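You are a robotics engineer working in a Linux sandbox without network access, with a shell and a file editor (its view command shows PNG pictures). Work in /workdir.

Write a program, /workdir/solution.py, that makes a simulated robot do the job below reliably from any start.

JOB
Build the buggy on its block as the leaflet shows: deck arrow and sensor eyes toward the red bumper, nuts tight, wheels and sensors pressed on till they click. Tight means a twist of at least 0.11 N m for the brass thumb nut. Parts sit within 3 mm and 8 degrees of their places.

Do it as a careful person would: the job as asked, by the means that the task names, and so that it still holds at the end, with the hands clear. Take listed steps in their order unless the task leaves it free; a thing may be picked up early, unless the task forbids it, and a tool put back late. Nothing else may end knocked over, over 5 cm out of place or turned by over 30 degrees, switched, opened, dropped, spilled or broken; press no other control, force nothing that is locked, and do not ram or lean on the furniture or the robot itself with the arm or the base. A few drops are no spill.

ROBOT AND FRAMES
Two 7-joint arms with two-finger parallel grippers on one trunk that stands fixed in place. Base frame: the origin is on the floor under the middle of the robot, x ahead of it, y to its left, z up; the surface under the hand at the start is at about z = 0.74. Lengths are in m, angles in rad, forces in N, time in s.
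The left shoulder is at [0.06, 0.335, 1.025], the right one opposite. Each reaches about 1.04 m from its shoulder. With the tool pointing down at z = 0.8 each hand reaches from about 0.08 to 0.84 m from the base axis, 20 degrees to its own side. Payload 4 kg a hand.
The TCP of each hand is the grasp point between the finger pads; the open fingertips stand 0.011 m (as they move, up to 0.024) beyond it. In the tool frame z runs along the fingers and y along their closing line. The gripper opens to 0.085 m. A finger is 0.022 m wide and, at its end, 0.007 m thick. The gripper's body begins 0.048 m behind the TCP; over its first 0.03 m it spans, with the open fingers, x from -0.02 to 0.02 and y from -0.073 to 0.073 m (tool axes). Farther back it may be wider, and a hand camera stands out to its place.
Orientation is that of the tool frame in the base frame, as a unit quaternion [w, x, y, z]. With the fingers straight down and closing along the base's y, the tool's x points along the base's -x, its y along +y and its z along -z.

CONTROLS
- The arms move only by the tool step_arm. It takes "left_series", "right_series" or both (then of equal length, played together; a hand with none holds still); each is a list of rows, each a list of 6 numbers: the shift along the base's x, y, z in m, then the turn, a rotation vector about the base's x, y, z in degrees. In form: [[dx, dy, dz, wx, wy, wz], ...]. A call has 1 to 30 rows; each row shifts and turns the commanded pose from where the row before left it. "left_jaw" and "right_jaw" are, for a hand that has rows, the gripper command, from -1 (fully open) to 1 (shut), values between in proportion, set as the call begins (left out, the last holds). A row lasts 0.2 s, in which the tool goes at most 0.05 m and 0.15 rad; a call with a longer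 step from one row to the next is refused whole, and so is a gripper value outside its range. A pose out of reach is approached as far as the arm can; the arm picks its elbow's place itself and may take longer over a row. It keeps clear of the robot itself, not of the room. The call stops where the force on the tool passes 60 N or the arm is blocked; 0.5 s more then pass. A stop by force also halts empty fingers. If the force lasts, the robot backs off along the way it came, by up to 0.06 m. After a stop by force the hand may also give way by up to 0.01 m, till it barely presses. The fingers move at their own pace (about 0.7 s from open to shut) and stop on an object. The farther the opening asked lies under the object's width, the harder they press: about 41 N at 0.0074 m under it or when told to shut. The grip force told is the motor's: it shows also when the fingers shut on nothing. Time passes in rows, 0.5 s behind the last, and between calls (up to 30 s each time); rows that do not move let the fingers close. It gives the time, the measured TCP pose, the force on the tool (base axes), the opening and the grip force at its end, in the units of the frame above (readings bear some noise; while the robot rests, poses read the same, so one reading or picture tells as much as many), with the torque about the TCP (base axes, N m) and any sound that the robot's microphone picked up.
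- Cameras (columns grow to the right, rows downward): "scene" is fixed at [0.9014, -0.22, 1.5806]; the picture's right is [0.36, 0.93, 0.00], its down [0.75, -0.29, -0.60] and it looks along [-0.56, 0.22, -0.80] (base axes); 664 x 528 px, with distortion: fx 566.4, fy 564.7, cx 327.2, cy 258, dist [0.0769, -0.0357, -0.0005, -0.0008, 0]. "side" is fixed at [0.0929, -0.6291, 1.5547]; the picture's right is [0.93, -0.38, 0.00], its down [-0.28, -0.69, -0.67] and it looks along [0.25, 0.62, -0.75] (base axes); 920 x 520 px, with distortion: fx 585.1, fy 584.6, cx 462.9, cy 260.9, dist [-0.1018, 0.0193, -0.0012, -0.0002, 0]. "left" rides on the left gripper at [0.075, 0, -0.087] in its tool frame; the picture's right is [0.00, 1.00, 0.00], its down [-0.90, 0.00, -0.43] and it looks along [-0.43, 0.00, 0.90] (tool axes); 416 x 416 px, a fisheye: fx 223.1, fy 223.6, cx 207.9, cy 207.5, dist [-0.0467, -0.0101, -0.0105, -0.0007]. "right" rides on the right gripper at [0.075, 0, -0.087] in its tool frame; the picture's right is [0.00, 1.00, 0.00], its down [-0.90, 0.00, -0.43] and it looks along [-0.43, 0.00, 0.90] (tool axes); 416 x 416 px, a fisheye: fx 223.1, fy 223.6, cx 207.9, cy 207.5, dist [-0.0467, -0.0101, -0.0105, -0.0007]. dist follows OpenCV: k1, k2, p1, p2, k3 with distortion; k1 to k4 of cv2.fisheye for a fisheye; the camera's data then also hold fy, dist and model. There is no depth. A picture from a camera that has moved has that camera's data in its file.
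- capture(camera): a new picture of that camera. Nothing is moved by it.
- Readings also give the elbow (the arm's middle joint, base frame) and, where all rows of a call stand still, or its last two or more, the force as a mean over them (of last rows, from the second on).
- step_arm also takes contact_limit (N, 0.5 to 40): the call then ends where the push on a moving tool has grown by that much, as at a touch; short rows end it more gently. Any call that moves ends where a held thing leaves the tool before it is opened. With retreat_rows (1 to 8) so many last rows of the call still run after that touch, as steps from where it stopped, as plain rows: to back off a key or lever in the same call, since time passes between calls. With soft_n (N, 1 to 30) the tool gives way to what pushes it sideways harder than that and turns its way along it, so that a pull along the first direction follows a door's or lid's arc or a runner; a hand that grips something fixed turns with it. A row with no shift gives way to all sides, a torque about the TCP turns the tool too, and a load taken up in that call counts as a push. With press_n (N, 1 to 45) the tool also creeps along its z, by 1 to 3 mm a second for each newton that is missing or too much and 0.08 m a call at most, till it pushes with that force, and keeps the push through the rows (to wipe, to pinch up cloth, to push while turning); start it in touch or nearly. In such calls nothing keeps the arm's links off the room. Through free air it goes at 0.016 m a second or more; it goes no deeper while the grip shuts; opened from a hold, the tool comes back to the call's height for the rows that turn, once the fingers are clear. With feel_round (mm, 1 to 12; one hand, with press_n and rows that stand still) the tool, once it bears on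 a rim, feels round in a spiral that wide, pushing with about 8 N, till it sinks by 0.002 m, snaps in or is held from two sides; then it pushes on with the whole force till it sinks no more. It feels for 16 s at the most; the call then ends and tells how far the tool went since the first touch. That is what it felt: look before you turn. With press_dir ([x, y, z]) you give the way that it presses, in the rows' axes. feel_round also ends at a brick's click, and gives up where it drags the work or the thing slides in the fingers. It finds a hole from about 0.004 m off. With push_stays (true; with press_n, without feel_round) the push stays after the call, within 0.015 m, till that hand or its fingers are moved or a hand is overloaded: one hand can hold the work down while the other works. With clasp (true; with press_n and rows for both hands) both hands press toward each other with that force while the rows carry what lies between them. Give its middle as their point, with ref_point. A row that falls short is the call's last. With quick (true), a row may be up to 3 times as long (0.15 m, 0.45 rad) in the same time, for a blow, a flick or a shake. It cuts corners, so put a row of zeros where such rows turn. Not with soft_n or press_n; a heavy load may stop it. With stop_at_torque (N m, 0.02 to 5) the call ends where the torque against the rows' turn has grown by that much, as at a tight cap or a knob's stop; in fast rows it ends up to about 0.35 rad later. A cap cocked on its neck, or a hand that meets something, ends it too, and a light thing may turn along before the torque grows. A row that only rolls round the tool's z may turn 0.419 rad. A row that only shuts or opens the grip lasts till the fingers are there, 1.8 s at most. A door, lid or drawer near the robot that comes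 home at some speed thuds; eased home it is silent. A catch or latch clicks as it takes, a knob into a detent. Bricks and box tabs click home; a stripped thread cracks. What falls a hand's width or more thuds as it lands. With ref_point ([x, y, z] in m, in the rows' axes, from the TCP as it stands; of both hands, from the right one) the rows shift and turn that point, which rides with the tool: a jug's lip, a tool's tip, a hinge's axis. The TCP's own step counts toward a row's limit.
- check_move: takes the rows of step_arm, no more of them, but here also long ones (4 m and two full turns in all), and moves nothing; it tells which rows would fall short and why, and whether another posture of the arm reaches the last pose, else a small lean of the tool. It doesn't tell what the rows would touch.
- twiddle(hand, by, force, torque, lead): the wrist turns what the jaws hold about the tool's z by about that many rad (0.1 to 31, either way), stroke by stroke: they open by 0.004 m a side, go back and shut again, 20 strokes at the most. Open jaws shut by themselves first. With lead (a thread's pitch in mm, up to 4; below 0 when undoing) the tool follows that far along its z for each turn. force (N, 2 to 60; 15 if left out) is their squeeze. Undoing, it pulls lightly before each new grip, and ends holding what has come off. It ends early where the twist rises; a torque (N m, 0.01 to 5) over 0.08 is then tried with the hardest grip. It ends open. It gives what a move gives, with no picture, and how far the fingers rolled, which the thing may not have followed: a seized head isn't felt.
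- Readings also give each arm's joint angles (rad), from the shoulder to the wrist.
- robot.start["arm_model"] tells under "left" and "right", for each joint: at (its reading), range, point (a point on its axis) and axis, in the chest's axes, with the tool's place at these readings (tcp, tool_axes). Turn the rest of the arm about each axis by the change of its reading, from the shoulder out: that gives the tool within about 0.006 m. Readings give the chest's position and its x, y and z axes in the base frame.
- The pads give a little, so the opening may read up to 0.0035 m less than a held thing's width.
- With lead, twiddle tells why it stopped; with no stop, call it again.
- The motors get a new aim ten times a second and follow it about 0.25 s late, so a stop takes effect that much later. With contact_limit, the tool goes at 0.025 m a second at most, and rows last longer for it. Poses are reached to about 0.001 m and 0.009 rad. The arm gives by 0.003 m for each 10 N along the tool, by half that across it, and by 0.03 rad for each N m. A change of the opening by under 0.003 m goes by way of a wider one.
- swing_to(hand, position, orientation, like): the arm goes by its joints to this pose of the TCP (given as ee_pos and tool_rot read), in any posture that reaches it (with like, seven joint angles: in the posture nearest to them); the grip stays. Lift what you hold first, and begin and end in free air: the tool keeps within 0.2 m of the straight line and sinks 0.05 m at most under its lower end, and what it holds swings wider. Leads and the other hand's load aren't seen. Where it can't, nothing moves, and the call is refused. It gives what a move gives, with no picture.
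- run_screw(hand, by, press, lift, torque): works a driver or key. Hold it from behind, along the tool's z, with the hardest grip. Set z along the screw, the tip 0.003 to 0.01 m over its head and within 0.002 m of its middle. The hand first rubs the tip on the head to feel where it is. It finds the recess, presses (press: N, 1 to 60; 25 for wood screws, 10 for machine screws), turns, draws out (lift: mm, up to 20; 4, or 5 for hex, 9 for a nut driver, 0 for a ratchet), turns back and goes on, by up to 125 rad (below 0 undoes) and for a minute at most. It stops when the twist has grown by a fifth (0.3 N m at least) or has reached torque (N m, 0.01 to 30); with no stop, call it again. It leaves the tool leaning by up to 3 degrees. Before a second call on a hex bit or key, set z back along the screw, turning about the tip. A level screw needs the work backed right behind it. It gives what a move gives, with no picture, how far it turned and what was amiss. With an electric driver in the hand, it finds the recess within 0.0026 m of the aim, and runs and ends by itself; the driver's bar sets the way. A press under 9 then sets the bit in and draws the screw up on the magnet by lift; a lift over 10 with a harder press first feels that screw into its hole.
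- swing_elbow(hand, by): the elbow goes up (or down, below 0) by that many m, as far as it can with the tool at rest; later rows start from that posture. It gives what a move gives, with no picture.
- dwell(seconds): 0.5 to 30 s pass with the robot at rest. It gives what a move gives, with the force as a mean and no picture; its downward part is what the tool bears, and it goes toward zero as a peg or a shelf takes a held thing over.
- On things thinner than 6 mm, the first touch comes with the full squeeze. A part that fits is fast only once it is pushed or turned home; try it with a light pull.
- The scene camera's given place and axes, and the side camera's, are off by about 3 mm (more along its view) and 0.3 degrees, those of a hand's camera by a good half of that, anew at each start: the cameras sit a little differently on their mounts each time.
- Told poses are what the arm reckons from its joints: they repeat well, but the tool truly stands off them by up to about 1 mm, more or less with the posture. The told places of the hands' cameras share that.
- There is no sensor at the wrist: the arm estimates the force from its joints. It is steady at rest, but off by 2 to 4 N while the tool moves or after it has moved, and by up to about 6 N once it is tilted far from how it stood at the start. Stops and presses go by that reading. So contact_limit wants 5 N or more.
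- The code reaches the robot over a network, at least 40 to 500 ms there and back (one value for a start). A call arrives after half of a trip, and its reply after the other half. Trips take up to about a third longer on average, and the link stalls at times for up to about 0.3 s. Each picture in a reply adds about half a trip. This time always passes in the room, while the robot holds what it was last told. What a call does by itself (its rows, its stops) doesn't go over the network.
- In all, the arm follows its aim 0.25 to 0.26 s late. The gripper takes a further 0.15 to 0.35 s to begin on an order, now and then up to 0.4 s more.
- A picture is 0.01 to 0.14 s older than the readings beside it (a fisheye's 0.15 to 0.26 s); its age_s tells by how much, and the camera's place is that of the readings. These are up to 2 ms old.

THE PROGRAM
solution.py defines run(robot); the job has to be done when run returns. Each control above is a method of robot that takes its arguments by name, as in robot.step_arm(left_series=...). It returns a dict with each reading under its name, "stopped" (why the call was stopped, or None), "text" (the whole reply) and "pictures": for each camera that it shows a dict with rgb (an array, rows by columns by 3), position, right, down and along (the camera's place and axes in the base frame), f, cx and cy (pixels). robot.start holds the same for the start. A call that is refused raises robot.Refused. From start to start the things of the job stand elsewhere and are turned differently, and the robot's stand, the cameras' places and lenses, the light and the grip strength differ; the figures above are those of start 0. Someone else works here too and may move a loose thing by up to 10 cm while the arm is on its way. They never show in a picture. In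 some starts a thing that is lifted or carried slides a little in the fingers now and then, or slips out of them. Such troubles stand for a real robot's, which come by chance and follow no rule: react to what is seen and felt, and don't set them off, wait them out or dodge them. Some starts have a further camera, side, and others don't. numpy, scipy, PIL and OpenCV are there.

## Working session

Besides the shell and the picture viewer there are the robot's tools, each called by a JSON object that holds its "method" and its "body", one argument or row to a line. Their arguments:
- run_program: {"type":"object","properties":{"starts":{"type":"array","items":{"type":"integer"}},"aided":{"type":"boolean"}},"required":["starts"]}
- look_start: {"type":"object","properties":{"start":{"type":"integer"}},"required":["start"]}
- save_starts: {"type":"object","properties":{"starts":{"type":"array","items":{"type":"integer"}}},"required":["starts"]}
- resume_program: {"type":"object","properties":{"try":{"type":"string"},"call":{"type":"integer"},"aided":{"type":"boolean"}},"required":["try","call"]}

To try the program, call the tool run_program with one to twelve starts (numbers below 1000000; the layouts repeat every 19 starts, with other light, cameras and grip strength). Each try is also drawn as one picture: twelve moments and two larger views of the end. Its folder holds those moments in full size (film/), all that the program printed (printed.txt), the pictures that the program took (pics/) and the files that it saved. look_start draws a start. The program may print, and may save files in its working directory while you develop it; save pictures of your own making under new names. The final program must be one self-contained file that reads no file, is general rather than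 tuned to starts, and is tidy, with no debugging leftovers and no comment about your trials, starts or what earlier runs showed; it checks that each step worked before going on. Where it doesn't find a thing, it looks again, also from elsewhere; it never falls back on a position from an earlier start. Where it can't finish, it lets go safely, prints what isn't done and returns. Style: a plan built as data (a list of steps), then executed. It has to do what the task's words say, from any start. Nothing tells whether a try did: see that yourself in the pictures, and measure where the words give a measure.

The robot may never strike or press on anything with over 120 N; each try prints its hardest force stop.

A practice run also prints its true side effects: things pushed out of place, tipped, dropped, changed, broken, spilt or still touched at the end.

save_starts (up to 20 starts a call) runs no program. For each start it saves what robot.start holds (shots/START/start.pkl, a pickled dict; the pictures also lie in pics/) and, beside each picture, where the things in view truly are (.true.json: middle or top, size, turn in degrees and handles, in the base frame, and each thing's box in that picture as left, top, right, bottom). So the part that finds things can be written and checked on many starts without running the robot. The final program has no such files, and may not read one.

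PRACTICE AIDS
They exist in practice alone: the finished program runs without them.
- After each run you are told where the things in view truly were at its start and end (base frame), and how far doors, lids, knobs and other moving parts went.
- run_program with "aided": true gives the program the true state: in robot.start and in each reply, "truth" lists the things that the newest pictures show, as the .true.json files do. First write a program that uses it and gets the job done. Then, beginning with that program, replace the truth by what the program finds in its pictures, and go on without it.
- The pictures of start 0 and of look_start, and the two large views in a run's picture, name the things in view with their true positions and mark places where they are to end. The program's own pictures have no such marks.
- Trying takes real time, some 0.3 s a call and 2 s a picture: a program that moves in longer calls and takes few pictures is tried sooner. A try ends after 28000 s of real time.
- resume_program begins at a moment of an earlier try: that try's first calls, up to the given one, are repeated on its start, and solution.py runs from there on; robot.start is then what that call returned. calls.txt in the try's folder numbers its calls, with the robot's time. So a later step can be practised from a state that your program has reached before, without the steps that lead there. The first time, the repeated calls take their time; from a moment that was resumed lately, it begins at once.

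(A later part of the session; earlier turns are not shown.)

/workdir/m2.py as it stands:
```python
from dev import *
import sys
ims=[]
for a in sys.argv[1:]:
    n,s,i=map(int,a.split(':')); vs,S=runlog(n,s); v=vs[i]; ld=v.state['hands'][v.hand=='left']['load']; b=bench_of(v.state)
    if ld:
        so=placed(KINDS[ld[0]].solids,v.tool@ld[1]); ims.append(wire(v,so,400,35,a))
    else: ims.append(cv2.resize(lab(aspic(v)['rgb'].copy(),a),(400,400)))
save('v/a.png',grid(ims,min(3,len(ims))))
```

```bash
cd /workdir && sed -n 1,290p src/60_builder.py
```

```text
# ---------------------------------------------------------------- getting about and finding things

PARKING = {"left": pose((0.42, 0.42, 1.06), tool_rotation(180)), "right": pose((0.42, -0.54, 1.06), tool_rotation(180))}


class Scout:
    """Moves the hands through free air, and looks with them."""

    def __init__(self, robot, plan):
        self.hands = [Hand(robot, name) for name in ("right", "left")]
        self.plan, self.done = plan, set()
        self.bench = None
        self.surveys = 0
        self.lost_near = None   # where to look first for a part that got lost

    @property
    def to_do(self):
        return [step for step in self.plan if step not in self.done]

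    def missing(self, name):
        return max(0, sum(step.kind == name for step in self.to_do) - sum(part.kind.name == name for part in self.bench.loose))

    def other(self, hand):
        return self.hands[hand is self.hands[0]]

    def other_solids(self, hand):
        other = self.other(hand)
        return [] if other.parked else placed(other.solids(), other.tool)

    def travel(self, hand, goal, opening=None, rest=0):
        goals = clear_way(self.bench, hand, goal, opening or hand.opening, self.other_solids(hand)) if self.bench else [goal]
        if not hand.can_follow(*goals):
            hand.refused.append(goal)
            raise Trouble(f"the {hand.name} arm can't get there")
        if not hand.move(*[(goal, FAST) for goal in goals], opening=opening, rest=rest):
            hand.refused.append(goal)
            raise Trouble(f"the {hand.name} arm didn't get there: {hand.reading['stopped'] or 'it fell short'}")

    def park(self, hand):
        if not hand.parked:
            goal = PARKING[hand.name]
            arrived = hand.move((shifted(hand.aim, Z * max(0, 0.96 - hand.aim[2, 3])), FAST), (goal, FAST))
            if not arrived or np.abs(hand.joints - ELBOW_UP).max() > 0.8:
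                hand.unfold(goal)
            hand.parked = True

    def look(self, hand):
        return hand.look(self.other_solids(hand))

    def looks(self, hand, goals):
        """Views from those of the poses that the hand gets to."""
        views = []
        for goal in goals:
            self.park(self.other(hand))
            try:
                self.travel(hand, goal, FULL_OPENING, rest=2)
            except Trouble:
                continue
            views.append(self.look(hand))
        return views

    def look_at(self, point, count, back=0.05, hands=None):
        return self.looks(*plan_looks(self.bench, hands or self.hands, point, count, back))

    def find_bench(self):
        """Finds the chassis, and learns from it how each camera sits."""
        views, chassis = [], None
        for hand, y in zip(self.hands * 2, (-0.07, 0.1, -0.3, 0.3)):
            views += self.looks(hand, [pose((0.48, y, 1.06), tool_rotation(180))])
            chassis = find_chassis(views) if views else None
            if chassis is not None:
                break
        else:
            raise Trouble("the chassis is nowhere to be seen")
        self.bench, views, offsets = Bench(chassis), [], []
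        for hand in self.hands:
            offsets.append(difference(self.calibrate(hand), chassis))
            views += self.survey(hand)
        self.bench = Bench(nudged(chassis, np.mean(offsets, 0) * [1, 1, 0.5, 0, 0, 1]))
        self.bench.find_leaflet(views)
        return views

    def calibrate(self, hand):
        """Looks at the chassis from all round; sets the camera's mount and colour balance, and gives the chassis."""
        chassis, frames = self.bench.chassis, []
        rotations = [tool_rotation(yaw - 30 * hand.side, (lean, 0, 0)) for yaw, lean in ((80, 0), (130, 25), (180, 0), (230, -25), (280, 0))]
        views = self.looks(hand, [pose(chassis[:3, 3] - rotation @ [0.055, 0, 0.085], rotation) for rotation in rotations])
        if len(views) < 3:
            raise Trouble(f"the {hand.name} hand doesn't get round the chassis")
        balances = [balance for balance in (view.mat_balance() for view in views) if balance is not None]
        if balances:
            hand.balance = np.median(balances, 0)
        for view in views:
            view.balance = hand.balance
            start = slide([view], CHASSIS, "blue", chassis, 8, 2)[0]
            frames.append(fit([view], CHASSIS, "blue", start, (4, 4, 4, 0.5, 0.5, 2), 6).frame)
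        chassis, hand.mount = fit_mount(views, frames)
        return chassis

    def survey(self, hand):
        """Views of a hand's half of the bench; each survey takes them from other places."""
        middle, round_ = self.bench.mat[:3, 3], self.surveys // 2 % 3
        self.surveys += 1
        near, far = np.array([-0.09, 0.12]) + (0, -0.05, 0.04)[round_]
        rows = np.array([0.06, 0.25, 0.42]) + (0, -0.04, 0.07)[round_]
        spots = zip((near, far, far, near, near, far), np.repeat(rows, 2))
        rotation = tool_rotation(180 - (90, 0, 45)[round_] * hand.side)
        return self.looks(hand, [pose((max(middle[0] + x, 0.35), middle[1] + hand.side * y, 0.93), rotation) for x, y in spots])

    def collect(self, views):
        """Notes the missing parts that the views show; what isn't plain from them gets a closer look."""
        bench, missing, doubtful = self.bench, self.missing, []
        for kind in (KINDS[name] for name in SEARCH_ORDER if missing(name)):
            for frame, rating in bench.candidates(kind, views, missing(kind.name))[:missing(kind.name) + 3]:
                DEBUG(kind.name, frame, rating)
                sure = not kind.mark or sureness(kind, frame, nearest_views(views, frame[:3, 3], 3)) > 20
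                if missing(kind.name) and rating > PLAIN and kind.lies_flat(frame) and sure:
                    bench.add(kind, frame)
                else:
                    doubtful.append((rating, kind, carry(frame, kind.middle)))
        for _, kind, point in sorted(doubtful, key=lambda entry: -entry[0]):
            if missing(kind.name) and not bench.is_taken(point):
                known = bench.solids()
                close = [view.behind(known) for view in self.look_at(point, 3)]
                frame, rating = bench.scrutinise(kind, point, close) if close else (None, 0)
                DEBUG("close " + kind.name, frame, rating)
                if rating > FOUND:
                    bench.add(kind, frame)

    def find(self, name):
        """Sees to it that a part of a kind is known: it looks round where one got lost, then all over the bench."""
        def none():
            return not any(part.kind.name == name for part in self.bench.loose)

        point, self.lost_near = self.lost_near, None
        if point is not None and any(map(self.missing, KINDS)):
            self.collect(self.look_at(np.r_[point[:2], self.bench.mat[2, 3]], 3, 0.15))
        if none():
            self.collect([view for hand in self.hands for view in self.survey(hand)])
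        if none():
            raise Trouble(f"no {name} is to be seen")


# ---------------------------------------------------------------- handling parts

# Where to try, one after the other, if a part doesn't go into its seat: all round, or mainly higher for a wheel,
# which hangs low if it has slid in the fingers.
PECKS = [radius * MM * turn(Z, 720 * k / count)[:, 0] for radius, count in ((0, 1), (0.9, 5), (1.8, 9)) for k in range(count)]
WHEEL_PECKS = [np.array([0, y, z]) * MM for y, z in ((0, 0), (0, 1.4), (1.3, 0), (-1.3, 0), (0, -1.4), (0, 2.8), (1.3, 2), (-1.3, 2), (0, 4.2))]


class Handler(Scout):
    """Picks parts up, and lays them down or puts them into their seats."""

    origin = None       # where the part in the hand lay, if it can go back there
    doubted = None      # where a part last didn't show from above; if a search finds it there again, that counts

    def pick(self, transfer):
        hand, part, grip, bench = transfer.hand, transfer.part, transfer.grip, self.bench
        kind, planned = part.kind, part.frame
        self.travel(hand, backed(transfer.pick, HOVER), grip.width + 2 * transfer.margin, rest=2)
        bench.loose.remove(part)
        views = [self.look(hand).behind(bench.solids())]
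        starts = planned, slide_part(kind, views, planned, 6, 1)[0]
        frame, rating = best_of(refit(kind, start, views, LYING, 4) for start in starts)
        sight = unit(views[0].eye - part.middle)    # a nearly level line of sight tells little about the distance
        frame = shifted(kind.alike(frame, planned), sight * [1, 1, 0] * (sight @ (planned - frame)[:3, 3]) * ramp(sight[2], 0.5, 0.3))
        DEBUG("hover " + kind.name, frame, rating)
        if rating < THERE or not within(frame, planned, 4, 10):
            doubted, self.doubted, frame = self.doubted, planned, planned
            if doubted is None or distance(doubted, planned) > 4 * MM:
                raise Lost(f"the {kind.name} isn't where it was", part.middle)
        tool = frame @ inverse(planned) @ transfer.pick
        hand.move((backed(tool, 30 * MM), SLOW))
        blocked = hand.touch(tool, 4 * MM, 8)
        if not blocked:
            hand.set_opening(0)
        if blocked or not -5 * MM < hand.opening - grip.width < 2 * MM:
            hand.refused.append(tool)
            hand.set_opening(grip.width + 2 * transfer.margin)
            hand.move((backed(tool, HOVER), SLOW))
            raise Lost(f"the fingers didn't get hold of the {kind.name}", part.middle)
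        meant = inverse(grip.tool)
        off = difference(kind.alike(inverse(hand.tool) @ frame, meant), meant)
        hand.load, hand.load_width, hand.slid = Part(kind, nudged(meant, off * [1, 0, 1, 0, 1, 0])), hand.opening, False
        self.origin = frame if kind.lies_flat(frame) and bench.ground(part.middle) < bench.chassis[2, 3] - 5 * MM else None
        hand.shift(20 * MM * Z, SLOW)

    def let_go(self, hand):
        hand.load = None
        hand.set_opening(hand.opening + 2 * MM + 2 * RELEASE)
        hand.move((backed(hand.aim, HOVER), SLOW), rest=2)

    def set_down(self, hand, tool, trusted=True):
        """Lays the load down. If it topples, or the hold on it isn't trusted, it is to be looked for there."""
        self.travel(hand, shifted(tool, 20 * MM * Z), rest=1)
        hand.touch(shifted(tool, -3 * MM * Z), limit=5)
        kind, frame = hand.load.kind, shifted(hand.tool, Z * (tool[2, 3] - hand.tool[2, 3])) @ hand.load.frame
        if trusted and kind.lies_flat(frame):
            self.bench.add(kind, frame)
        else:
            self.lost_near = carry(frame, kind.middle)
        self.let_go(hand)

    def to_seat(self, step, without=None):
        """The planner of transfers to a step's seat. A wheel is for the hand on its side."""
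        seat, entry = self.bench.seat(step), self.bench.way(step) * (step.depth + 10) * MM
        hands = [hand for hand in self.hands if step.kind != "wheel" or hand.side * (seat - self.bench.chassis)[1, 3] > 0]
        grips = [grip for grip in KINDS[step.kind].grips if grip.firm]
        return partial(plan_transfer, self.bench, hands, grips, [seat], entry, without)

    def verified(self, plan):
        """The transfer that a plan gives, planned anew while the robot says that the arm can't follow it."""
        for _ in range(10):
            transfer = plan()
            if transfer is None:
                break
            hand, pick, place = transfer.hand, transfer.pick, transfer.place
            self.park(self.other(hand))
            there = clear_way(self.bench, hand, backed(pick, HOVER), FULL_OPENING, []) + [pick]
            before = shifted(place, -1.2 * transfer.entry)
            onward = [shifted(pick, 0.07 * Z), shifted(before, 0.07 * Z), before, place]
            if not hand.can_follow(*there):
                hand.refused.append(pick)
            elif not hand.can_follow(*there, *onward):
                hand.refused.append(place)
            else:
                return transfer
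        return None

    def move_aside(self, part, step=None):
        """Lays a part on a free spot, as far along its way to a step's seat as one move gets it; tells whether it did."""
        kind, wanted = part.kind, self.bench.seat(step) if step else part.frame
        planners = [self.to_seat(step, part)] if step else []

        def remoteness(rest):
            return round(kind.slant(rest, wanted[:3, :3]) / 30), kind.slant(rest, part.frame[:3, :3])

        for rest in sorted(kind.rests + kind.topples, key=remoteness):
            goals = resting_frames(self.bench, part, rest)
            if step and kind.lies_flat(pose(rotation=rest)):
                goals = next(filter(None, (handiest(kind, goals, planner) for planner in planners)), [])
            if goals:
                planners.append(partial(plan_transfer, self.bench, self.hands, kind.grips, goals, -20 * MM * Z, part))
                transfer = self.verified(partial(planners[-1], part, HARD))
                if transfer:
                    self.pick(transfer)
                    self.set_down(transfer.hand, transfer.place)
                    return True
        return False

    def choose(self, step, without=None, askew=False):
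        """The easiest transfer to a step's seat, as a rule of a part that lies flat."""
        kind, seat, best = KINDS[step.kind], self.bench.seat(step), None

        def effort(part):
            off = difference(kind.alike(seat, part.frame), part.frame)
            return np.linalg.norm(off[:3]) + np.linalg.norm(off[3:]) / 5

        for part in sorted((part for part in self.bench.loose if part.kind is kind and part is not without), key=effort):
            if (askew or kind.lies_flat(part.frame)) and not (best and best.cost < 5):
                best = self.to_seat(step, without)(part, best.cost if best else HARD) or best
        return best

    def make_ready(self, step):
        """Moves what is in the way, or lays the part down better, till there is a transfer for a step."""
        bench, kind, seat = self.bench, KINDS[step.kind], self.bench.seat(step)
        path = np.vstack([carry(shifted(seat, -bench.way(step) * back * MM), kind.skin) for back in (0, step.depth + 16)])
        for moves in range(6):
            self.find(step.kind)
            nuisances = [part for part in bench.loose if min(solid.gap(path).min() for solid in part.solids) < 3 * MM]
            transfer = None if nuisances else self.verified(partial(self.choose, step))
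            if transfer and (transfer.cost < EASY or moves):
                return transfer
            own = [part for part in bench.loose if part.kind is kind]
            places = np.array([seat[:3, 3]] + [part.middle for part in own])
            if not (nuisances or transfer) and any(kind.lies_flat(part.frame) for part in own):
                nuisances = [part for part in bench.loose if np.linalg.norm(places - part.middle, axis=1).min() < 0.08 and self.choose(step, part)]
            if not (any(self.move_aside(part) for part in nuisances) or any(self.move_aside(part, step) for part in own)):
                break
        transfer = self.verified(partial(self.choose, step, askew=True))
        if transfer is None:
            raise Trouble(f"no hand can bring a {kind.name} to its place")
        return transfer

    def take_aim(self, hand):
        """Looks how the load sits in the fingers, and past it at the buggy."""
        view, load = self.look(hand), hand.load
        drop = sagging(load.kind, hand.tool @ load.frame, view)
        hand.slid |= drop > 0
```

```bash
cd /workdir && sed -n 291,560p src/60_builder.py; cat m6.py m10.py t_dev.py
```

```text
        DEBUG("sag", drop / MM)
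        load.frame = shifted(load.frame, -drop * hand.tool[2, :3])
        if drop > 8 * MM:
            raise Trouble(f"the {load.kind.name} has slid in the fingers")
        if load.kind.is_round and load.kind.mark and not hand.slid and sureness(load.kind, hand.tool @ load.frame, [view]) < -15:
            raise Trouble(f"the {load.kind.name} is the wrong way round")
        if not self.bench.track([view.behind(placed(load.solids, hand.tool))]):
            raise Trouble("the buggy isn't where it was")

    def home(self, hand, step):
        """The pose of the tool that has its load in its seat."""
        return hand.load.kind.alike(self.bench.seat(step), hand.tool @ hand.load.frame) @ inverse(hand.load.frame)

    def shortfall(self, hand, step):
        """By how many mm the load is short of its seat."""
        return (self.home(hand, step) - hand.tool)[:3, 3] @ self.bench.way(step) / MM

    def insert(self, hand, step, is_in, pecks=PECKS):
        """Feels for the seat till is_in is content, given the shortfall."""
        way, start = self.bench.way(step), hand.aim
        for offsets in (pecks[:1], pecks):
            self.take_aim(hand)
            home = self.home(hand, step)
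            hand.move((shifted(home, -way * (step.depth + 7) * MM), 5 * MM))
            for offset in offsets:
                goal = shifted(home, offset)
                hand.move((shifted(goal, -way * (step.depth + 3) * MM), 5 * MM))
                hand.touch(shifted(goal, 2 * MM * way))
                if is_in(self.shortfall(hand, step)):
                    return
                hand.shift(-way * max(3, step.depth + 1 - self.shortfall(hand, step)) * MM, 5 * MM)
            hand.move((start, SLOW), rest=2)
            if hand.slid:
                break
        raise Trouble(f"the {step.title} doesn't go into its place")

    @contextmanager
    def holding_down(self, worker, step):
        """The other hand presses the buggy onto its block for the while."""
        hand = self.other(worker)
        tool = plan_hold(self.bench, hand, worker, [self.home(worker, step), worker.aim])
        self.travel(hand, backed(tool, HOVER), 0)
        try:
            hand.move((shifted(tool, 2 * MM * Z), SLOW))
            if hand.touch(shifted(tool, -8 * MM * Z)) and hand.tool[2, 3] > tool[2, 3] + 1.5 * MM:
                hand.refused.append(tool)
                raise Trouble("the holding hand met something on the deck")
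            touched = hand.tool
            hand.play([STILL] * 10, press_n=HOLDING_FORCE, press_dir=[0, 0, -1], push_stays=True)
            if hand.tool[2, 3] < touched[2, 3] - 3.5 * MM:
                hand.refused.append(tool)
                raise Trouble("the buggy gives way under the holding hand")
            yield
        finally:
            hand.move((shifted(tool, 5 * MM * Z), 3 * MM), (backed(tool, HOVER), SLOW))
            self.park(hand)


# ---------------------------------------------------------------- the steps

TRIES = 8
HOLDING_FORCE = 35
CLICK_FORCES = (12, 22)
PITCH, FREE_TURNS, STROKE = 0.7, 5.3, 270   # the studs' thread in mm, the turns that a nut runs freely, a stroke in degrees
NUT_TORQUE = 0.18


class Builder(Handler):
    """Works through the plan, and goes back to a step that turns out not to be done."""

    def __init__(self, robot, plan):
        super().__init__(robot, plan)
        self.refusal, self.failures = robot.Refused, Counter()

    def build(self):
        while self.to_do and max(self.failures.values(), default=0) < TRIES:
            step = self.to_do[0]
            try:
                if self.failures[step] and self.bench:
                    self.recover()
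                getattr(self, step.action)(step)
            except (Trouble, self.refusal) as trouble:
                print(f"{step.title}: {trouble}")
                self.failures[step] += 1
                if isinstance(trouble, Lost):
                    self.lost_near = trouble.point
            else:
                self.done.add(step)
                for hand in self.hands:
                    hand.refused.clear()

    def recover(self):
        """Frees the hands, and makes sure of the buggy."""
        for hand in self.hands:
            if hand.load:
                self.set_down(hand, plan_set_down(self.bench, hand, self.origin), trusted=False)
        if not self.bench.track(self.look_at(self.bench.chassis[:3, 3], 1, 0.12)):
            raise Trouble("the buggy isn't to be seen")

    def stand_back(self):
        for hand in self.hands:
            try:
                if hand.load:
                    self.set_down(hand, plan_set_down(self.bench, hand, self.origin))
            except (Trouble, self.refusal):
                if hand.load:
                    hand.touch(shifted(hand.aim, -0.3 * Z), 5 * MM)
                    self.let_go(hand)
            self.park(hand)

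    def fetch(self, step):
        """Brings a part to just before its seat, and gives the hand that holds it."""
        transfer = self.make_ready(step)
        if step.kind == "deck":     # it will hide the buggy from the hand that carries it
            self.bench.track(self.look_at(self.bench.chassis[:3, 3], 2, 0.09, [transfer.hand]))
        self.pick(transfer)
        self.travel(transfer.hand, shifted(transfer.place, SAG * Z - self.bench.way(step) * (step.depth + 14) * MM), rest=2)
        return transfer.hand

    def is_seated(self, step, views=()):
        """Whether a step's part is in its seat; if the views don't show that, closer ones decide."""
        bench, part = self.bench, Part(KINDS[step.kind], step.seat)
        bench.mounted.setdefault(step, part)
        frame = bench.in_place(step, views) if views and bench.track(views) else None
        if frame is None:
            views = self.look_at(bench.seat(step)[:3, 3], 3)
            frame = bench.in_place(step, views) if bench.track(views) else None
        if frame is None:
            del bench.mounted[step]
            self.done -= {other for other in self.plan if step in (other, other.on)}
        elif step.kind in ("motor", "deck"):
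            bench.mounted[step].frame = pose((*frame[:2, 3], step.seat[2, 3]), step.seat[:3, :3])
        return frame is not None

    def confirm(self, step, views=()):
        if not self.is_seated(step, views):
            raise Lost(f"the {step.title} isn't in its place", self.bench.seat(step)[:3, 3])

    def landed_in_seat(self, step):
        """Whether a part that got lost near its seat is in it."""
        near = self.lost_near is not None and np.linalg.norm(self.lost_near - self.bench.seat(step)[:3, 3]) < 0.06
        return near and self.is_seated(step)

    # the actions of the plan

    def prepare(self, _):
        self.bench = None
        self.collect(self.find_bench())
        if any(map(self.missing, KINDS)):
            self.collect([view for hand in self.hands for view in self.survey(hand)])

    def lay(self, step):
        if not self.landed_in_seat(step):
            hand = self.fetch(step)
            self.insert(hand, step, lambda short: short < max(4.3, step.depth / 3))
            self.let_go(hand)
            self.confirm(step, [self.look(hand)])

    def screw_on(self, step):
        """Sets a nut on its stud and spins it down, with a light grip, to just short of the deck."""
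        if self.landed_in_seat(step):
            return
        hand = self.fetch(step)
        self.insert(hand, step, lambda short: step.depth - 3 < short < step.depth + 2, PECKS[:1])
        width, place = hand.opening, self.home(hand, step)[:3, 3] + step.depth * MM * Z
        hand.load, turned = None, max(STROKE / 2 + hand.posture(hand.aim)[2], 20)
        hand.roll(turned)
        while turned < 360 * FREE_TURNS and hand.opening > width - 1.6 * MM:
            stroke = min(STROKE, 360 * FREE_TURNS - turned + 1)
            hand.roll(-stroke, width + 7 * MM, place - Z * MM * PITCH * (turned / 360 + 1))
            turned += stroke if hand.roll(stroke, width - 2 * MM) else 360 * FREE_TURNS
        self.let_go(hand)
        self.confirm(step, [self.look(hand)])

    def tighten(self, step):
        def over_nut(rotation):
            return pose(self.bench.seat(step.on)[:3, 3] + Z * (fingertip(16 * MM) - 2 * MM), rotation)

        hand, tool = easiest(self.hands, [over_nut(tool_rotation(yaw)) for yaw in range(0, 360, 30)])
        if distance(hand.aim, backed(tool, HOVER)) > 8 * MM:
            self.park(self.other(hand))
            self.travel(hand, backed(tool, HOVER), 24 * MM, rest=2)
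            self.bench.track([self.look(hand)])
        tool, tight = over_nut(tool_rotation(yaw_and_lean(hand.aim[:3, :3])[0])), False
        hand.move((backed(tool, 20 * MM), SLOW))
        for _ in range(0 if hand.touch(tool, 4 * MM, 8) else 4):
            reply = hand.call("twiddle", hand=hand.name, by=15, force=15, torque=NUT_TORQUE, lead=PITCH)
            hand.aim, tight = hand.tool, "rose to the torque" in str(reply["stopped"])
            if reply["stopped"]:
                break
        hand.move((backed(hand.aim, HOVER), SLOW), rest=2)
        self.confirm(step.on, [self.look(hand)])
        if not tight:
            raise Trouble("the twist didn't rise as far as it should")

    def click(self, step):
        if step.kind == "wheel" and not within(self.bench.chassis, self.bench.mat @ BLOCK, 6, 3):
            self.centre(step)
        hand = self.fetch(step)
        way = self.bench.way(step)

        def press_home(short):
            for force in CLICK_FORCES:
                if not hand.clicked and -2 < short < step.depth - 2.5:
                    hand.touch(shifted(hand.aim, way * (max(short, 0) + 1 + force / 4) * MM), MM, force)
                    short = self.shortfall(hand, step)
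            return hand.clicked

        with self.holding_down(hand, step) if step.kind == "wheel" else nullcontext():
            hand.clicked = False
            self.insert(hand, step, press_home, WHEEL_PECKS if step.kind == "wheel" else PECKS)
            if self.shortfall(hand, step) > 0.7:
                hand.touch(shifted(self.home(hand, step), 1.5 * MM * way), MM, 8)
            hand.move((hand.tool, CREEP))
            self.let_go(hand)
            view = self.look(hand)
        self.confirm(step, [view])

    def centre(self, _):
        """Slides the buggy back to the middle of its block, by the deck's post or the scanner on that."""
        bench, middle = self.bench, self.bench.mat @ BLOCK
        if not within(bench.chassis, middle, 2, 1.2):
            handle = CLICK_SCANNER if CLICK_SCANNER in self.done else LAY_DECK
            grips = [grip for grip in KINDS[handle.kind].grips if grip.cost == 0 and abs(grip.tool[1, 1]) * grip.tool[2, 2] < -0.99]
            hand, tool = easiest(self.hands, [bench.seat(handle) @ grip.tool for grip in grips])
            grip = inverse(bench.chassis) @ tool
            self.park(self.other(hand))
            self.travel(hand, backed(tool, HOVER), grips[0].width + 12 * MM, rest=2)
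            bench.track([self.look(hand)])
            hand.move((backed(bench.chassis @ grip, 30 * MM), SLOW))
            if not hand.touch(bench.chassis @ grip, 4 * MM, 8):
                hand.set_opening(0)
                for _ in range(4):
                    if not within(hand.tool, middle @ grip, 0.7, 0.5):
                        hand.move((nudged(hand.aim, difference(middle @ grip, hand.tool)), MM), rest=2, contact_limit=15)
                hand.aim, bench.chassis = hand.tool, middle
                hand.play([STILL] * 2)
            self.let_go(hand)
            if not (bench.track([self.look(hand)]) and within(bench.chassis, middle, 2, 1.2)):
                raise Trouble("the buggy still stands askew")

    def check(self, step):
        views = self.look_at(self.bench.chassis[:3, 3], 3, 0.1)
        for earlier in step.covers:
            self.confirm(earlier, views)


def run(robot):
    builder = Builder(robot, PLAN)
    try:
        builder.build()
    finally:
        builder.stand_back()
        print("Not done: " + ", ".join(step.title for step in builder.to_do) if builder.to_do else "The buggy is built.")


from dev import *
import sys,re
def hovers(n,s):
    vs,S=runlog(n,s); txt=open(rundir(n,s)+'/detail.txt').read()
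    for i,v in enumerate(vs):
        if v.tag[0]=='pick':
            m=re.search(r'look %d pick[^\n]*\n\s+\? hover (\w+) \(([^)]*)\)[^\n]* (\S+)\n'%i,txt)
            if not m: continue
            pos=np.array(list(map(float,m.group(2).split())))/1000
            olds=[w.state for w in vs[:i]]+[x for x in S.values() if x['n']<v.n and x['bench']]
            olds=sorted([o for o in olds if o['bench']],key=lambda o:-o['n'])
            c=[unpack(p) for o in olds[:4] for p in o['bench']['loose'] if p[0]==m.group(1) and np.linalg.norm(p[1][:3,3]-pos)<0.006]
            if c: yield i,v,c[0],float(m.group(3))
if __name__=='__main__':
  for a in sys.argv[1:]:
    n,s=map(int,a.split(':')); out=[]
    for i,v,p,r in hovers(n,s):
        k=p.kind
        if k.name in('wheel','sonar','scanner') and r>0.2:
            v=v.behind(bench_of(v.state).solids()); f=refit(k,p.frame,[v],LYING,4)[0]
            out.append('%s%d:%.0f%s'%(k.name[:2],i,sureness(k,f,[v]),'' if k.name!='wheel' else '(%.0f)'%angle_between(f[:3,2],v.eye-f[:3,3])))
    print(a,' '.join(out))
from k3 import *
import sol
vs,S=runlog(18,28); print([t for t in S if '23' in t])
st=S['s23++']; B=FB(FakeRobot(9),PLAN); B.bench=b=bench_of(st); B.out=[]
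print([(p.kind.name,mm(p.middle)) for p in b.loose])
t=time.time(); tr=B.make_ready(PLAN[23]); print(B.out,tr.hand.name,tr.cost,time.time()-t)


# ======== development wrapper
import pickle, time, traceback, base64, zlib, inspect, builtins
np.set_printoptions(precision=2, suppress=True, linewidth=200)
STATE = None
VIEWS, LINES, STATES, TRUTHS = [], [], {}, []
def log(*a): LINES.append(' '.join(map(str, a)))
def print(*a): log('!!', *a); builtins.print(*a)
def mm(v): return np.round(np.asarray(v) * 1000, 1)
def dsc(T): return None if T is None else '(%.1f %.1f %.1f) yaw %.1f tilt %.1f' % (*(T[:3, 3] * 1000), yaw_of(T), angle_between(T[:3, 2], Z))
def dtool(T):
    y, l = yaw_and_lean(T[:3, :3]); return '%s y%.0f l%s' % (mm(T[:3, 3]), y, l[:2].round(0))
def dstep(d, axes=np.eye(3)): return '%s mm %s deg' % (mm(d[:3] @ axes), np.degrees(d[3:] @ axes).round(1))
def doff(a, b, axes=np.eye(3)): return dstep(difference(a, b), axes)
def fmt(x):
    if isinstance(x, np.ndarray): return dsc(x) if x.shape == (4, 4) else dstep(x) if x.shape == (6,) else str(mm(x)) if x.shape == (3,) else str(x)
    return '%.2f' % x if isinstance(x, float) else str(x)
def DEBUG(*a): log('    ?', *map(fmt, a))
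class Logged:
    def __init__(self, robot, n=0):
        self.robot, self.start, self.Refused, self.n, self.t = robot, robot.start, robot.Refused, n, robot.start.get('time', 0)
        self.truth = robot.start.get('truth')
    def __getattr__(self, name):
        def f(**k):
            self.n += 1
            if time.time() > T0 + LIMIT: raise TimeoutError
            try: r = getattr(self.robot, name)(**k)
            except self.Refused as e:
                log('  #%d %s REFUSED %s' % (self.n, name, str(e)[:300])); raise
            self.t = r.get('time', self.t)
            if name == 'capture':
                self.truth = r.get('truth'); TRUTHS.append((self.n, self.truth))
            elif name == 'check_move':
                if 'fall short' in r['text']: log('  #%d check: %s' % (self.n, r['text'][:250].replace('\n', ' ')))
            else:
                h = k.get('hand') or ('left' if 'left_series' in k else 'right')
                o = ' '.join('%s=%s' % (a.replace(h + '_', '').replace('contact_', ''), np.round(b, 2).tolist() if not isinstance(b, (str, bool)) else b) for a, b in k.items() if 'series' not in a and a not in ('hand', 'like', 'orientation'))
                rest = [l for l in r['text'].split('\n') if l.strip() and not re.match(r'(left_|right_|time|chest|stopped|left joints|right joints|truth)', l)]
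                log('  #%d t%.0f %s %s n%d %s -> %s w%.1f F%s %s %s' % (self.n, self.t, name[:5], h[0], len(k.get(h + '_series', [])), o, mm(r[h + '_ee_pos']), r[h + '_grip_width'] * 1000,
                      np.round(r[h + '_ft_force'], 1), 'STOP ' + r['stopped'][:90] if r['stopped'] else '', ' | '.join(rest)[:300]))
                self.last = r
            return r
        return f
def wrap(owner, name, after=None, before=None):
    old = getattr(owner, name) if not isinstance(owner, dict) else owner[name]
    def new(*a, **k):
        b = before(*a, **k) if before else None
        t = time.process_time(); r = old(*a, **k)
        if after: after(r, b, time.process_time() - t, *a, **k)
        return r
    if isinstance(owner, dict): owner[name] = new
    else: setattr(owner, name, new)
def pack(p): return p and (p.kind.name, p.frame)
def unpack(p): return p and Part(KINDS[p[0]], p[1])
def freeze(B):
    b = B.bench
    return dict(n=B.hands[0].robot.n, t=B.hands[0].robot.t, done=sorted(PLAN.index(s) for s in B.done), surveys=B.surveys, origin=B.origin, lost_near=B.lost_near,
                failures={PLAN.index(s): n for s, n in B.failures.items()},
                bench=b and dict(chassis=b.chassis, mat=b.mat, leaflet=b.leaflet[0].frame @ inverse(LEAFLET[0].frame) if b.leaflet else None,
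                                 mounted={PLAN.index(s): pack(p) for s, p in b.mounted.items()}, loose=[pack(p) for p in b.loose]),
                hands=[dict(aim=h.aim, mount=h.mount, balance=h.balance, parked=h.parked, refused=list(h.refused), misplacings=h.misplacings[-40:], load=pack(h.load), load_width=h.load_width) for h in B.hands])
def bench_of(s):
    d = s['bench']; b = Bench(d['chassis']); b.mat = d['mat']; b.loose = [unpack(p) for p in d['loose']]
    b.mounted = {PLAN[i]: unpack(p) for i, p in d['mounted'].items()} if isinstance(d['mounted'], dict) else {}
    b.leaflet = [] if d['leaflet'] is None else placed(LEAFLET + LEAFLET_STAND, d['leaflet']); return b
def thaw(B, s):
    B.bench = s['bench'] and bench_of(s)
    B.done = {PLAN[i] for i in s.get('done', [])}; B.surveys, B.origin, B.lost_near = s.get('surveys', 0), s.get('origin'), s.get('lost_near')
    B.failures = Counter({PLAN[i]: n for i, n in s.get('failures', {}).items()})
    for h, d in zip(B.hands, s['hands']):
        h.__dict__.update(d); h.load = unpack(d['load'])
def keep(B, tag):
    while tag in STATES: tag += '+'
    STATES[tag] = freeze(B); log('STATE', tag, 'call', STATES[tag]['n'], 't %.1f' % STATES[tag]['t'])
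def true_near(B, point, name=''):
    things = [t for t in B.hands[0].robot.truth or [] if name in t['name'] and 'centre' in t]
    if things:
        t = min(things, key=lambda t: np.linalg.norm(np.array(t['centre']) - point))
        return 'TRUE %s %s off %s yaw %s tilt %s' % (t['name'][-12:], mm(t['centre']), mm(np.array(t['centre']) - point), t.get('yaw'), t.get('tilt'))
    return ''
def instrument(B):
    def looked(v, b, t, h, *a):
        tag = [f.function for f in inspect.stack(0)[2:9] if f.function not in ('new', 'look', '<listcomp>')]
        VIEWS.append(dict(n=h.robot.n, hand=h.name, tag=tag, rgb=v.rgb.astype(np.uint8), told=v.told, frame=v.frame, focal=v.focal, centre=v.centre, lens=v.lens, balance=v.balance, tool=h.tool, opening=h.opening, state=freeze(B)))
        log('  #%d look %d %s %s' % (h.robot.n, len(VIEWS) - 1, '<'.join(tag[:3]), dtool(h.tool)))
    wrap(Hand, 'look', looked)
    wrap(globals(), 'plan_transfer', lambda r, b, t, bench, hands, grips, goals, entry, without, part, bound: part in bench.loose and log(' plan %s %s %.1fs' % (part.kind.name, dsc(part.frame), t), r and '%s cost %.1f grip %.1f m%.0f pick %s place %s' % (r.hand.name, r.cost, r.grip.cost, r.margin / MM, dtool(r.pick), dtool(r.place))))
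    wrap(Bench, 'track', lambda r, b, t, s, *a: log(' buggy', r, doff(s.chassis, b), dsc(s.chassis), '%.1fs' % t), lambda s, *a: s.chassis.copy())
    wrap(Builder, 'calibrate', lambda r, b, t, s, h: log(' calibrated', dsc(r), doff(h.mount, np.eye(4)), h.balance))
    wrap(Builder, 'insert', lambda r, b, t, s, h, st, *a: log(' inserted', h.load and doff(h.tool, s.home(h, st))), lambda s, h, st, *a: keep(s, 'i%d' % PLAN.index(st)))
    wrap(Bench, 'candidates', lambda r, b, t, s, k, v, n, *a: log(' candidates', k.name, n, '%.1fs' % t))
    wrap(Bench, 'scrutinise', lambda r, b, t, s, k, *a: log(' scrutinised', k.name, '%.1fs' % t))
    wrap(Bench, 'find_leaflet', lambda r, b, t, s, v: log(' leaflet', r, s.leaflet and dsc(s.leaflet[0].frame)))
    def done(r, b, t, s, st):
        p = st.seat is not None and s.bench.seat(st)[:3, 3]
        log('DONE', st.title, 't%.0f' % s.hands[0].robot.t, 'wall%.0f' % (time.time() - T0), true_near(s, p, st.kind) if st.seat is not None else '')
    for action in {st.action for st in PLAN}:
        wrap(Builder, action, done, lambda s, st: (keep(s, 's%d' % PLAN.index(st)), log('STEP', PLAN.index(st), st.title)))
    wrap(Builder, 'recover', None, lambda s: keep(s, 'r%d' % PLAN.index(s.to_do[0])))
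def main(B):
    try: B.build()
    finally:
        B.stand_back(); print('Not done: ' + ', '.join(step.title for step in B.to_do) if B.to_do else 'The buggy is built.')
def run(robot):
    state = pickle.loads(zlib.decompress(base64.b64decode(STATE))) if STATE else None
    B = Builder(Logged(robot, state['n'] if state else 0), PLAN)
    if state: thaw(B, state)
    instrument(B)
    try: main(B)
    except TimeoutError: print('out of real time')
    except Exception: print(traceback.format_exc()[-1500:])
    finally:
        keep(B, 'end'); builtins.print('calls', STATES['end']['n'], 't', round(STATES['end']['t']), 'cpu', round(time.process_time()))
        open('detail.txt', 'w').write('\n'.join(LINES) + '\n')
        pickle.dump(dict(views=VIEWS, states=STATES, truths=TRUTHS), open('log.pkl', 'wb'))
```

```bash
cd /workdir && cat dev.py m7.py m8.py m9.py k3.py m2.py | head -150
```

```text
from lib0 import loadpic,save,grid,lab,glob,json,pickle,os
import lib0
from sol import *
np.set_printoptions(precision=4,suppress=True,linewidth=170)
CAM=pose((0.075,0,-0.087),Rotation.from_matrix(np.array([[0,1,0],[-0.9026,0,-0.4305],[-0.4305,0,0.9026]]).T).as_matrix())
def pic(run,n): return loadpic(glob.glob('runs/%03d_*/pics/%03d_*.png'%(run,n))[0])
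def V(run,n,w=0.085,mount=np.eye(4)):
    v=View(pic(run,n),mount); v.hiders=placed(gripper(w),v.told@inverse(CAM))[:-2]; return v
def overlay(v,solids,frame,colour,size=500,margin=10,text='',gamma=0.75):
    e=visible_edges(v,solids,frame,colour)
    allp=v.project(np.vstack([s.corners() for s in placed(solids,frame)]))
    lo=np.clip(allp.min(0)-margin,0,415); hi=np.clip(allp.max(0)+margin,0,415); c=(lo+hi)/2; k=size/max((hi-lo).max(),20)
    M=np.array([[k,0,size/2-k*c[0]],[0,k,size/2-k*c[1]]])
    im=cv2.warpAffine((255*(v.rgb/255)**gamma).astype(np.uint8),M,(size,size),flags=cv2.INTER_CUBIC)
    if len(e[0]):
        px,n,miss,w=find_edges(v,frame,e,colour,2)
        for a,b,ww in zip(px,px+n*miss[:,None],w):
            a=tuple(np.round((a@M[:,:2].T+M[:,2])*16).astype(int)); b=tuple(np.round((b@M[:,:2].T+M[:,2])*16).astype(int))
            if ww>0.1: cv2.line(im,a,b,(255,0,255),1,cv2.LINE_AA,4)
            cv2.circle(im,a,16,(0,255,0) if ww>0.1 else (255,0,0),-1,cv2.LINE_AA,4)
    return lab(im,text)
def desc(T):
    return '(%.1f %.1f %.1f) yaw %.2f tilt %.2f'%(*(T[:3,3]*1000),np.degrees(np.arctan2(T[1,0],T[0,0])),angle_between(T[:3,2],Z))
def loadlog(d):
    out=[]
    for h,tag,o,w in pickle.load(open('runs/%s/log.pkl'%d,'rb')):
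        if isinstance(o,dict):
            v=View.__new__(View); v.__dict__.update(o); v.rgb=v.rgb.astype(np.float32); v.maps={}
            v.hiders=placed(gripper(w)[:-2],v.tool); v.hand=h; v.tag=tag; v.opening=w; o=v
        out.append((h,tag,o,w))
    return out
def truth(s):
    out={}
    for f in glob.glob('shots/%d/pics/*.true.json'%(s%19)):
        j=json.load(open(f))
        for t in (j['things'] if 'things' in j else next(v for v in j.values() if isinstance(v,list))):
            out[(t['name'],tuple(np.round(t['centre'],3)))]=t
    return list(out.values())
def calviews(s,tags=('cal','survey','over')):
    C=pickle.load(open('cal.pkl','rb')); out=[]
    for h,t,v,w in loadlog('006_start%d'%s):
        if t in tags: v.frame=v.told@C[s,h][1]; v.balance=C[s,h][2]; out.append(v)
    return out
def aspic(v,gamma=0.75):
    return dict(position=v.eye,right=v.frame[:3,0],down=v.frame[:3,1],along=v.frame[:3,2],f=v.focal[0],fy=v.focal[1],cx=v.centre[0],cy=v.centre[1],dist=v.lens,model='fisheye',rgb=(255*np.clip(v.rgb*v.balance/255,0,1)**gamma).astype(np.uint8))
def wire(v,solids,size=400,margin=8,text='',gamma=0.75,col=(255,0,255)):
    allp=v.project(np.vstack([s.corners() for s in solids]))
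    lo=np.clip(allp.min(0)-margin,0,415); hi=np.clip(allp.max(0)+margin,0,415); c=(lo+hi)/2; k=size/max((hi-lo).max(),20)
    M=np.array([[k,0,size/2-k*c[0]],[0,k,size/2-k*c[1]]])
    im=cv2.warpAffine(aspic(v,gamma)['rgb'],M,(size,size),flags=cv2.INTER_CUBIC)
    for s in solids:
        p=s.edges(v.eye,7*np.linalg.norm(s.frame[:3,3]-v.eye)/v.focal[0]/k)[0]
        p=p[first_hit(solids,v.eye,unit(p-v.eye))[0]>np.linalg.norm(p-v.eye,axis=1)-3e-4]
        for a in v.project(p): cv2.circle(im,tuple(np.round((a@M[:,:2].T+M[:,2])*16).astype(int)),13,col,-1,cv2.LINE_AA,4)
    return lab(im,text)
def nearest(vs,p,n):
    return sorted([v for v in vs if v.shows(np.array([p]))[0]],key=lambda v:np.linalg.norm(v.eye-p))[:n]
def rundir(n,s=None): return glob.glob('runs/%03d_start%s'%(n,'*' if s is None else s))[0]
def runlog(n,s=None):
    L=pickle.load(open(rundir(n,s)+'/log.pkl','rb')); out=[]
    for d in L['views']:
        v=View.__new__(View); v.__dict__.update(d); v.rgb=v.rgb.astype(np.float32); v.maps={}
        v.hiders=placed(gripper(v.opening)[:-2],v.tool); out.append(v)
    return out,L['states']
def unpack(p): return p and Part(KINDS[p[0]], p[1])
def bench_of(s):
    d = s['bench']; b = Bench(d['chassis']); b.mat = d['mat']; b.loose = [unpack(p) for p in d['loose']]
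    b.mounted = {PLAN[i]: unpack(p) for i, p in d['mounted'].items()} if isinstance(d['mounted'], dict) else {}
    b.leaflet = [] if d['leaflet'] is None else placed(LEAFLET + LEAFLET_STAND, d['leaflet']); return b
def mm(v): return np.round(np.asarray(v) * 1000, 1)
def dstep(d, axes=np.eye(3)): return '%s mm %s deg' % (mm(d[:3] @ axes), np.degrees(d[3:] @ axes).round(1))
def doff(a, b, axes=np.eye(3)): return dstep(difference(a, b), axes)
def fmt(x):
    if isinstance(x, np.ndarray): return desc(x) if x.shape == (4, 4) else dstep(x) if x.shape == (6,) else str(mm(x)) if x.shape == (3,) else str(x)
    return '%.2f' % x if isinstance(x, float) else str(x)
def debug_on():
    import sol; sol.DEBUG=lambda *a: print('    ?',*map(fmt,a))
class FakeRobot:
    class Refused(Exception): pass
    def __init__(s,n=0): s.start=pickle.load(open('shots/%d/start.pkl'%n,'rb'))
def dtool(T):
    y,l=yaw_and_lean(T[:3,:3]); return '%s y%.0f l%s'%((T[:3,3]*1000).round(),y,l[:2].round(0))
def fixviews(vs,S):
    "older logs: take out the told offset"
    for hand in('right','left'):
        W=[v for v in vs if v.hand==hand]
        if W:
            o=np.mean([v.told[:3,3]-carry(v.tool,[.075,0,-.0875]) for v in W],0); d=S['hands'][hand=='left']
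            for v in W: v.told=shifted(v.told,-o); v.frame=v.told@d['mount']; v.balance=d['balance']
    return {h:S['hands'][i]['mount'] for i,h in enumerate(('right','left'))}
from dev import *
import sys
k=KINDS['wheel']; D=[]
for a in sys.argv[1:]:
    n,s=map(int,a.split(':')); vs,S=runlog(n,s)
    tag=[t for t in S if t!='s0' and t[0]=='s' and t!='s0+'][0]
    b=bench_of(S[tag]); last=S.get('s21',S['end'])['n']
    for p in b.loose:
        if p.kind is k:
            f=p.frame if p.frame[0,2]>0 else p.frame@k.flip
            for v in vs:
                d=np.linalg.norm(v.eye-p.middle)
                if v.n<last+6 and d<0.3 and (v.n<S[tag]['n'] or any(q[0]=='wheel' and distance(q[1],p.frame)<1e-4 for q in v.state['bench']['loose']) or v.tag[0]=='pick' and v.n>last):
                    side=1 if f[:3,2]@(v.eye-f[:3,3])>0 else -1
                    g=f if side>0 else f@k.flip
                    bore=WHEEL[3].moved(g); ang=angle_between(g[:3,2],v.eye-bore.frame[:3,3])
                    w=v.behind(b.solids(p))
                    if ang<70 and w.shows(carry(g,np.array([[x,y,14.1] for x in(-6,6) for y in (-6,6)])*MM)).all():
                        P=level_grid((-10,-10),(10.1,10.1),0.25,14)*MM
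                        D.append((a,side,d,ang,sample(v.rgb,v.project(carry(g,P.reshape(-1,3)).reshape(P.shape))),boring(w,bore)))
pickle.dump(D,open('hubs.pkl','wb')); print(len(D))
rng=np.random.default_rng(0)
ims=[]
for side in (1,-1):
    E=sorted([d for d in D if d[1]==side],key=lambda d:d[3]); print(side,len(E))
    for d in [E[i] for i in np.linspace(0,len(E)-1,30).astype(int)]:
        ims.append(lab(cv2.resize((255*(d[4]/255)**.7).astype(np.uint8),(140,140)),'%.0f %.0f %.0f'%(d[2]*1000,d[3],d[5])))
save('v/a.png',grid(ims,10))
from dev import *
D=pickle.load(open('hubs.pkl','rb'))
def score(p,R=4.2,reach=3.5):
    L=np.log(p.mean(2)+6).astype(np.float32)
    offs=np.array([(x,y) for x in np.arange(-3.5,3.6,.7) for y in np.arange(-3.5,3.6,.7) if np.hypot(x,y)<=reach])
    ring=np.array([s[:2,0] for s in ROUND])
    hole,rim=(sample(L,40+4*(offs[:,None]+ring*r)) for r in (0.8,R))
    return (rim.min(1)-hole.mean(1)).max()
for R in (3.7,4.2):
  for lo,hi in((0,50),(50,58),(58,65),(65,70)):
    for dl,dh in((0,.2),(.2,.3)):
        a,b=[np.array([score(d[4],R) for d in D if d[1]==s and lo<=d[3]<hi and dl<=d[2]<dh]) for s in (1,-1)]
        print(R,lo,hi,dh,'pos',len(a),np.percentile(a,[0,10,50]).round(2) if len(a) else '','neg',len(b),np.percentile(b,[50,90,100]).round(2) if len(b) else '')
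from dev import *
from m6 import hovers
import sys
ims=[]
for n,s,want in((18,29,(171,177,185,197,207)),(18,30,(152,))):
  for i,v,p,r in hovers(n,s):
    if i in want: ims.append(wire(v,p.solids,400,25,'%d'%i))
for s,i in ((29,186),(29,198),(30,153),(29,163)):
    vs,S=runlog(18,s); v=vs[i]; ld=v.state['hands'][v.hand=='left']['load']
    if ld: ims.append(wire(v,placed(KINDS[ld[0]].solids,v.tool@ld[1]),400,25,'%d:%d'%(s,i)))
save('v/a.png',grid(ims,4))
"""k3.py RUN START...: dry run of the whole plan from the surveyed state"""
from dev import *
import time,sys
class FB(Builder):
    def pick(s,tr): s.tr=tr; s.bench.loose.remove(tr.part)
    def find(s,n): pass
    def verified(s,plan): return plan()
    def set_down(s,hand,tool):
```

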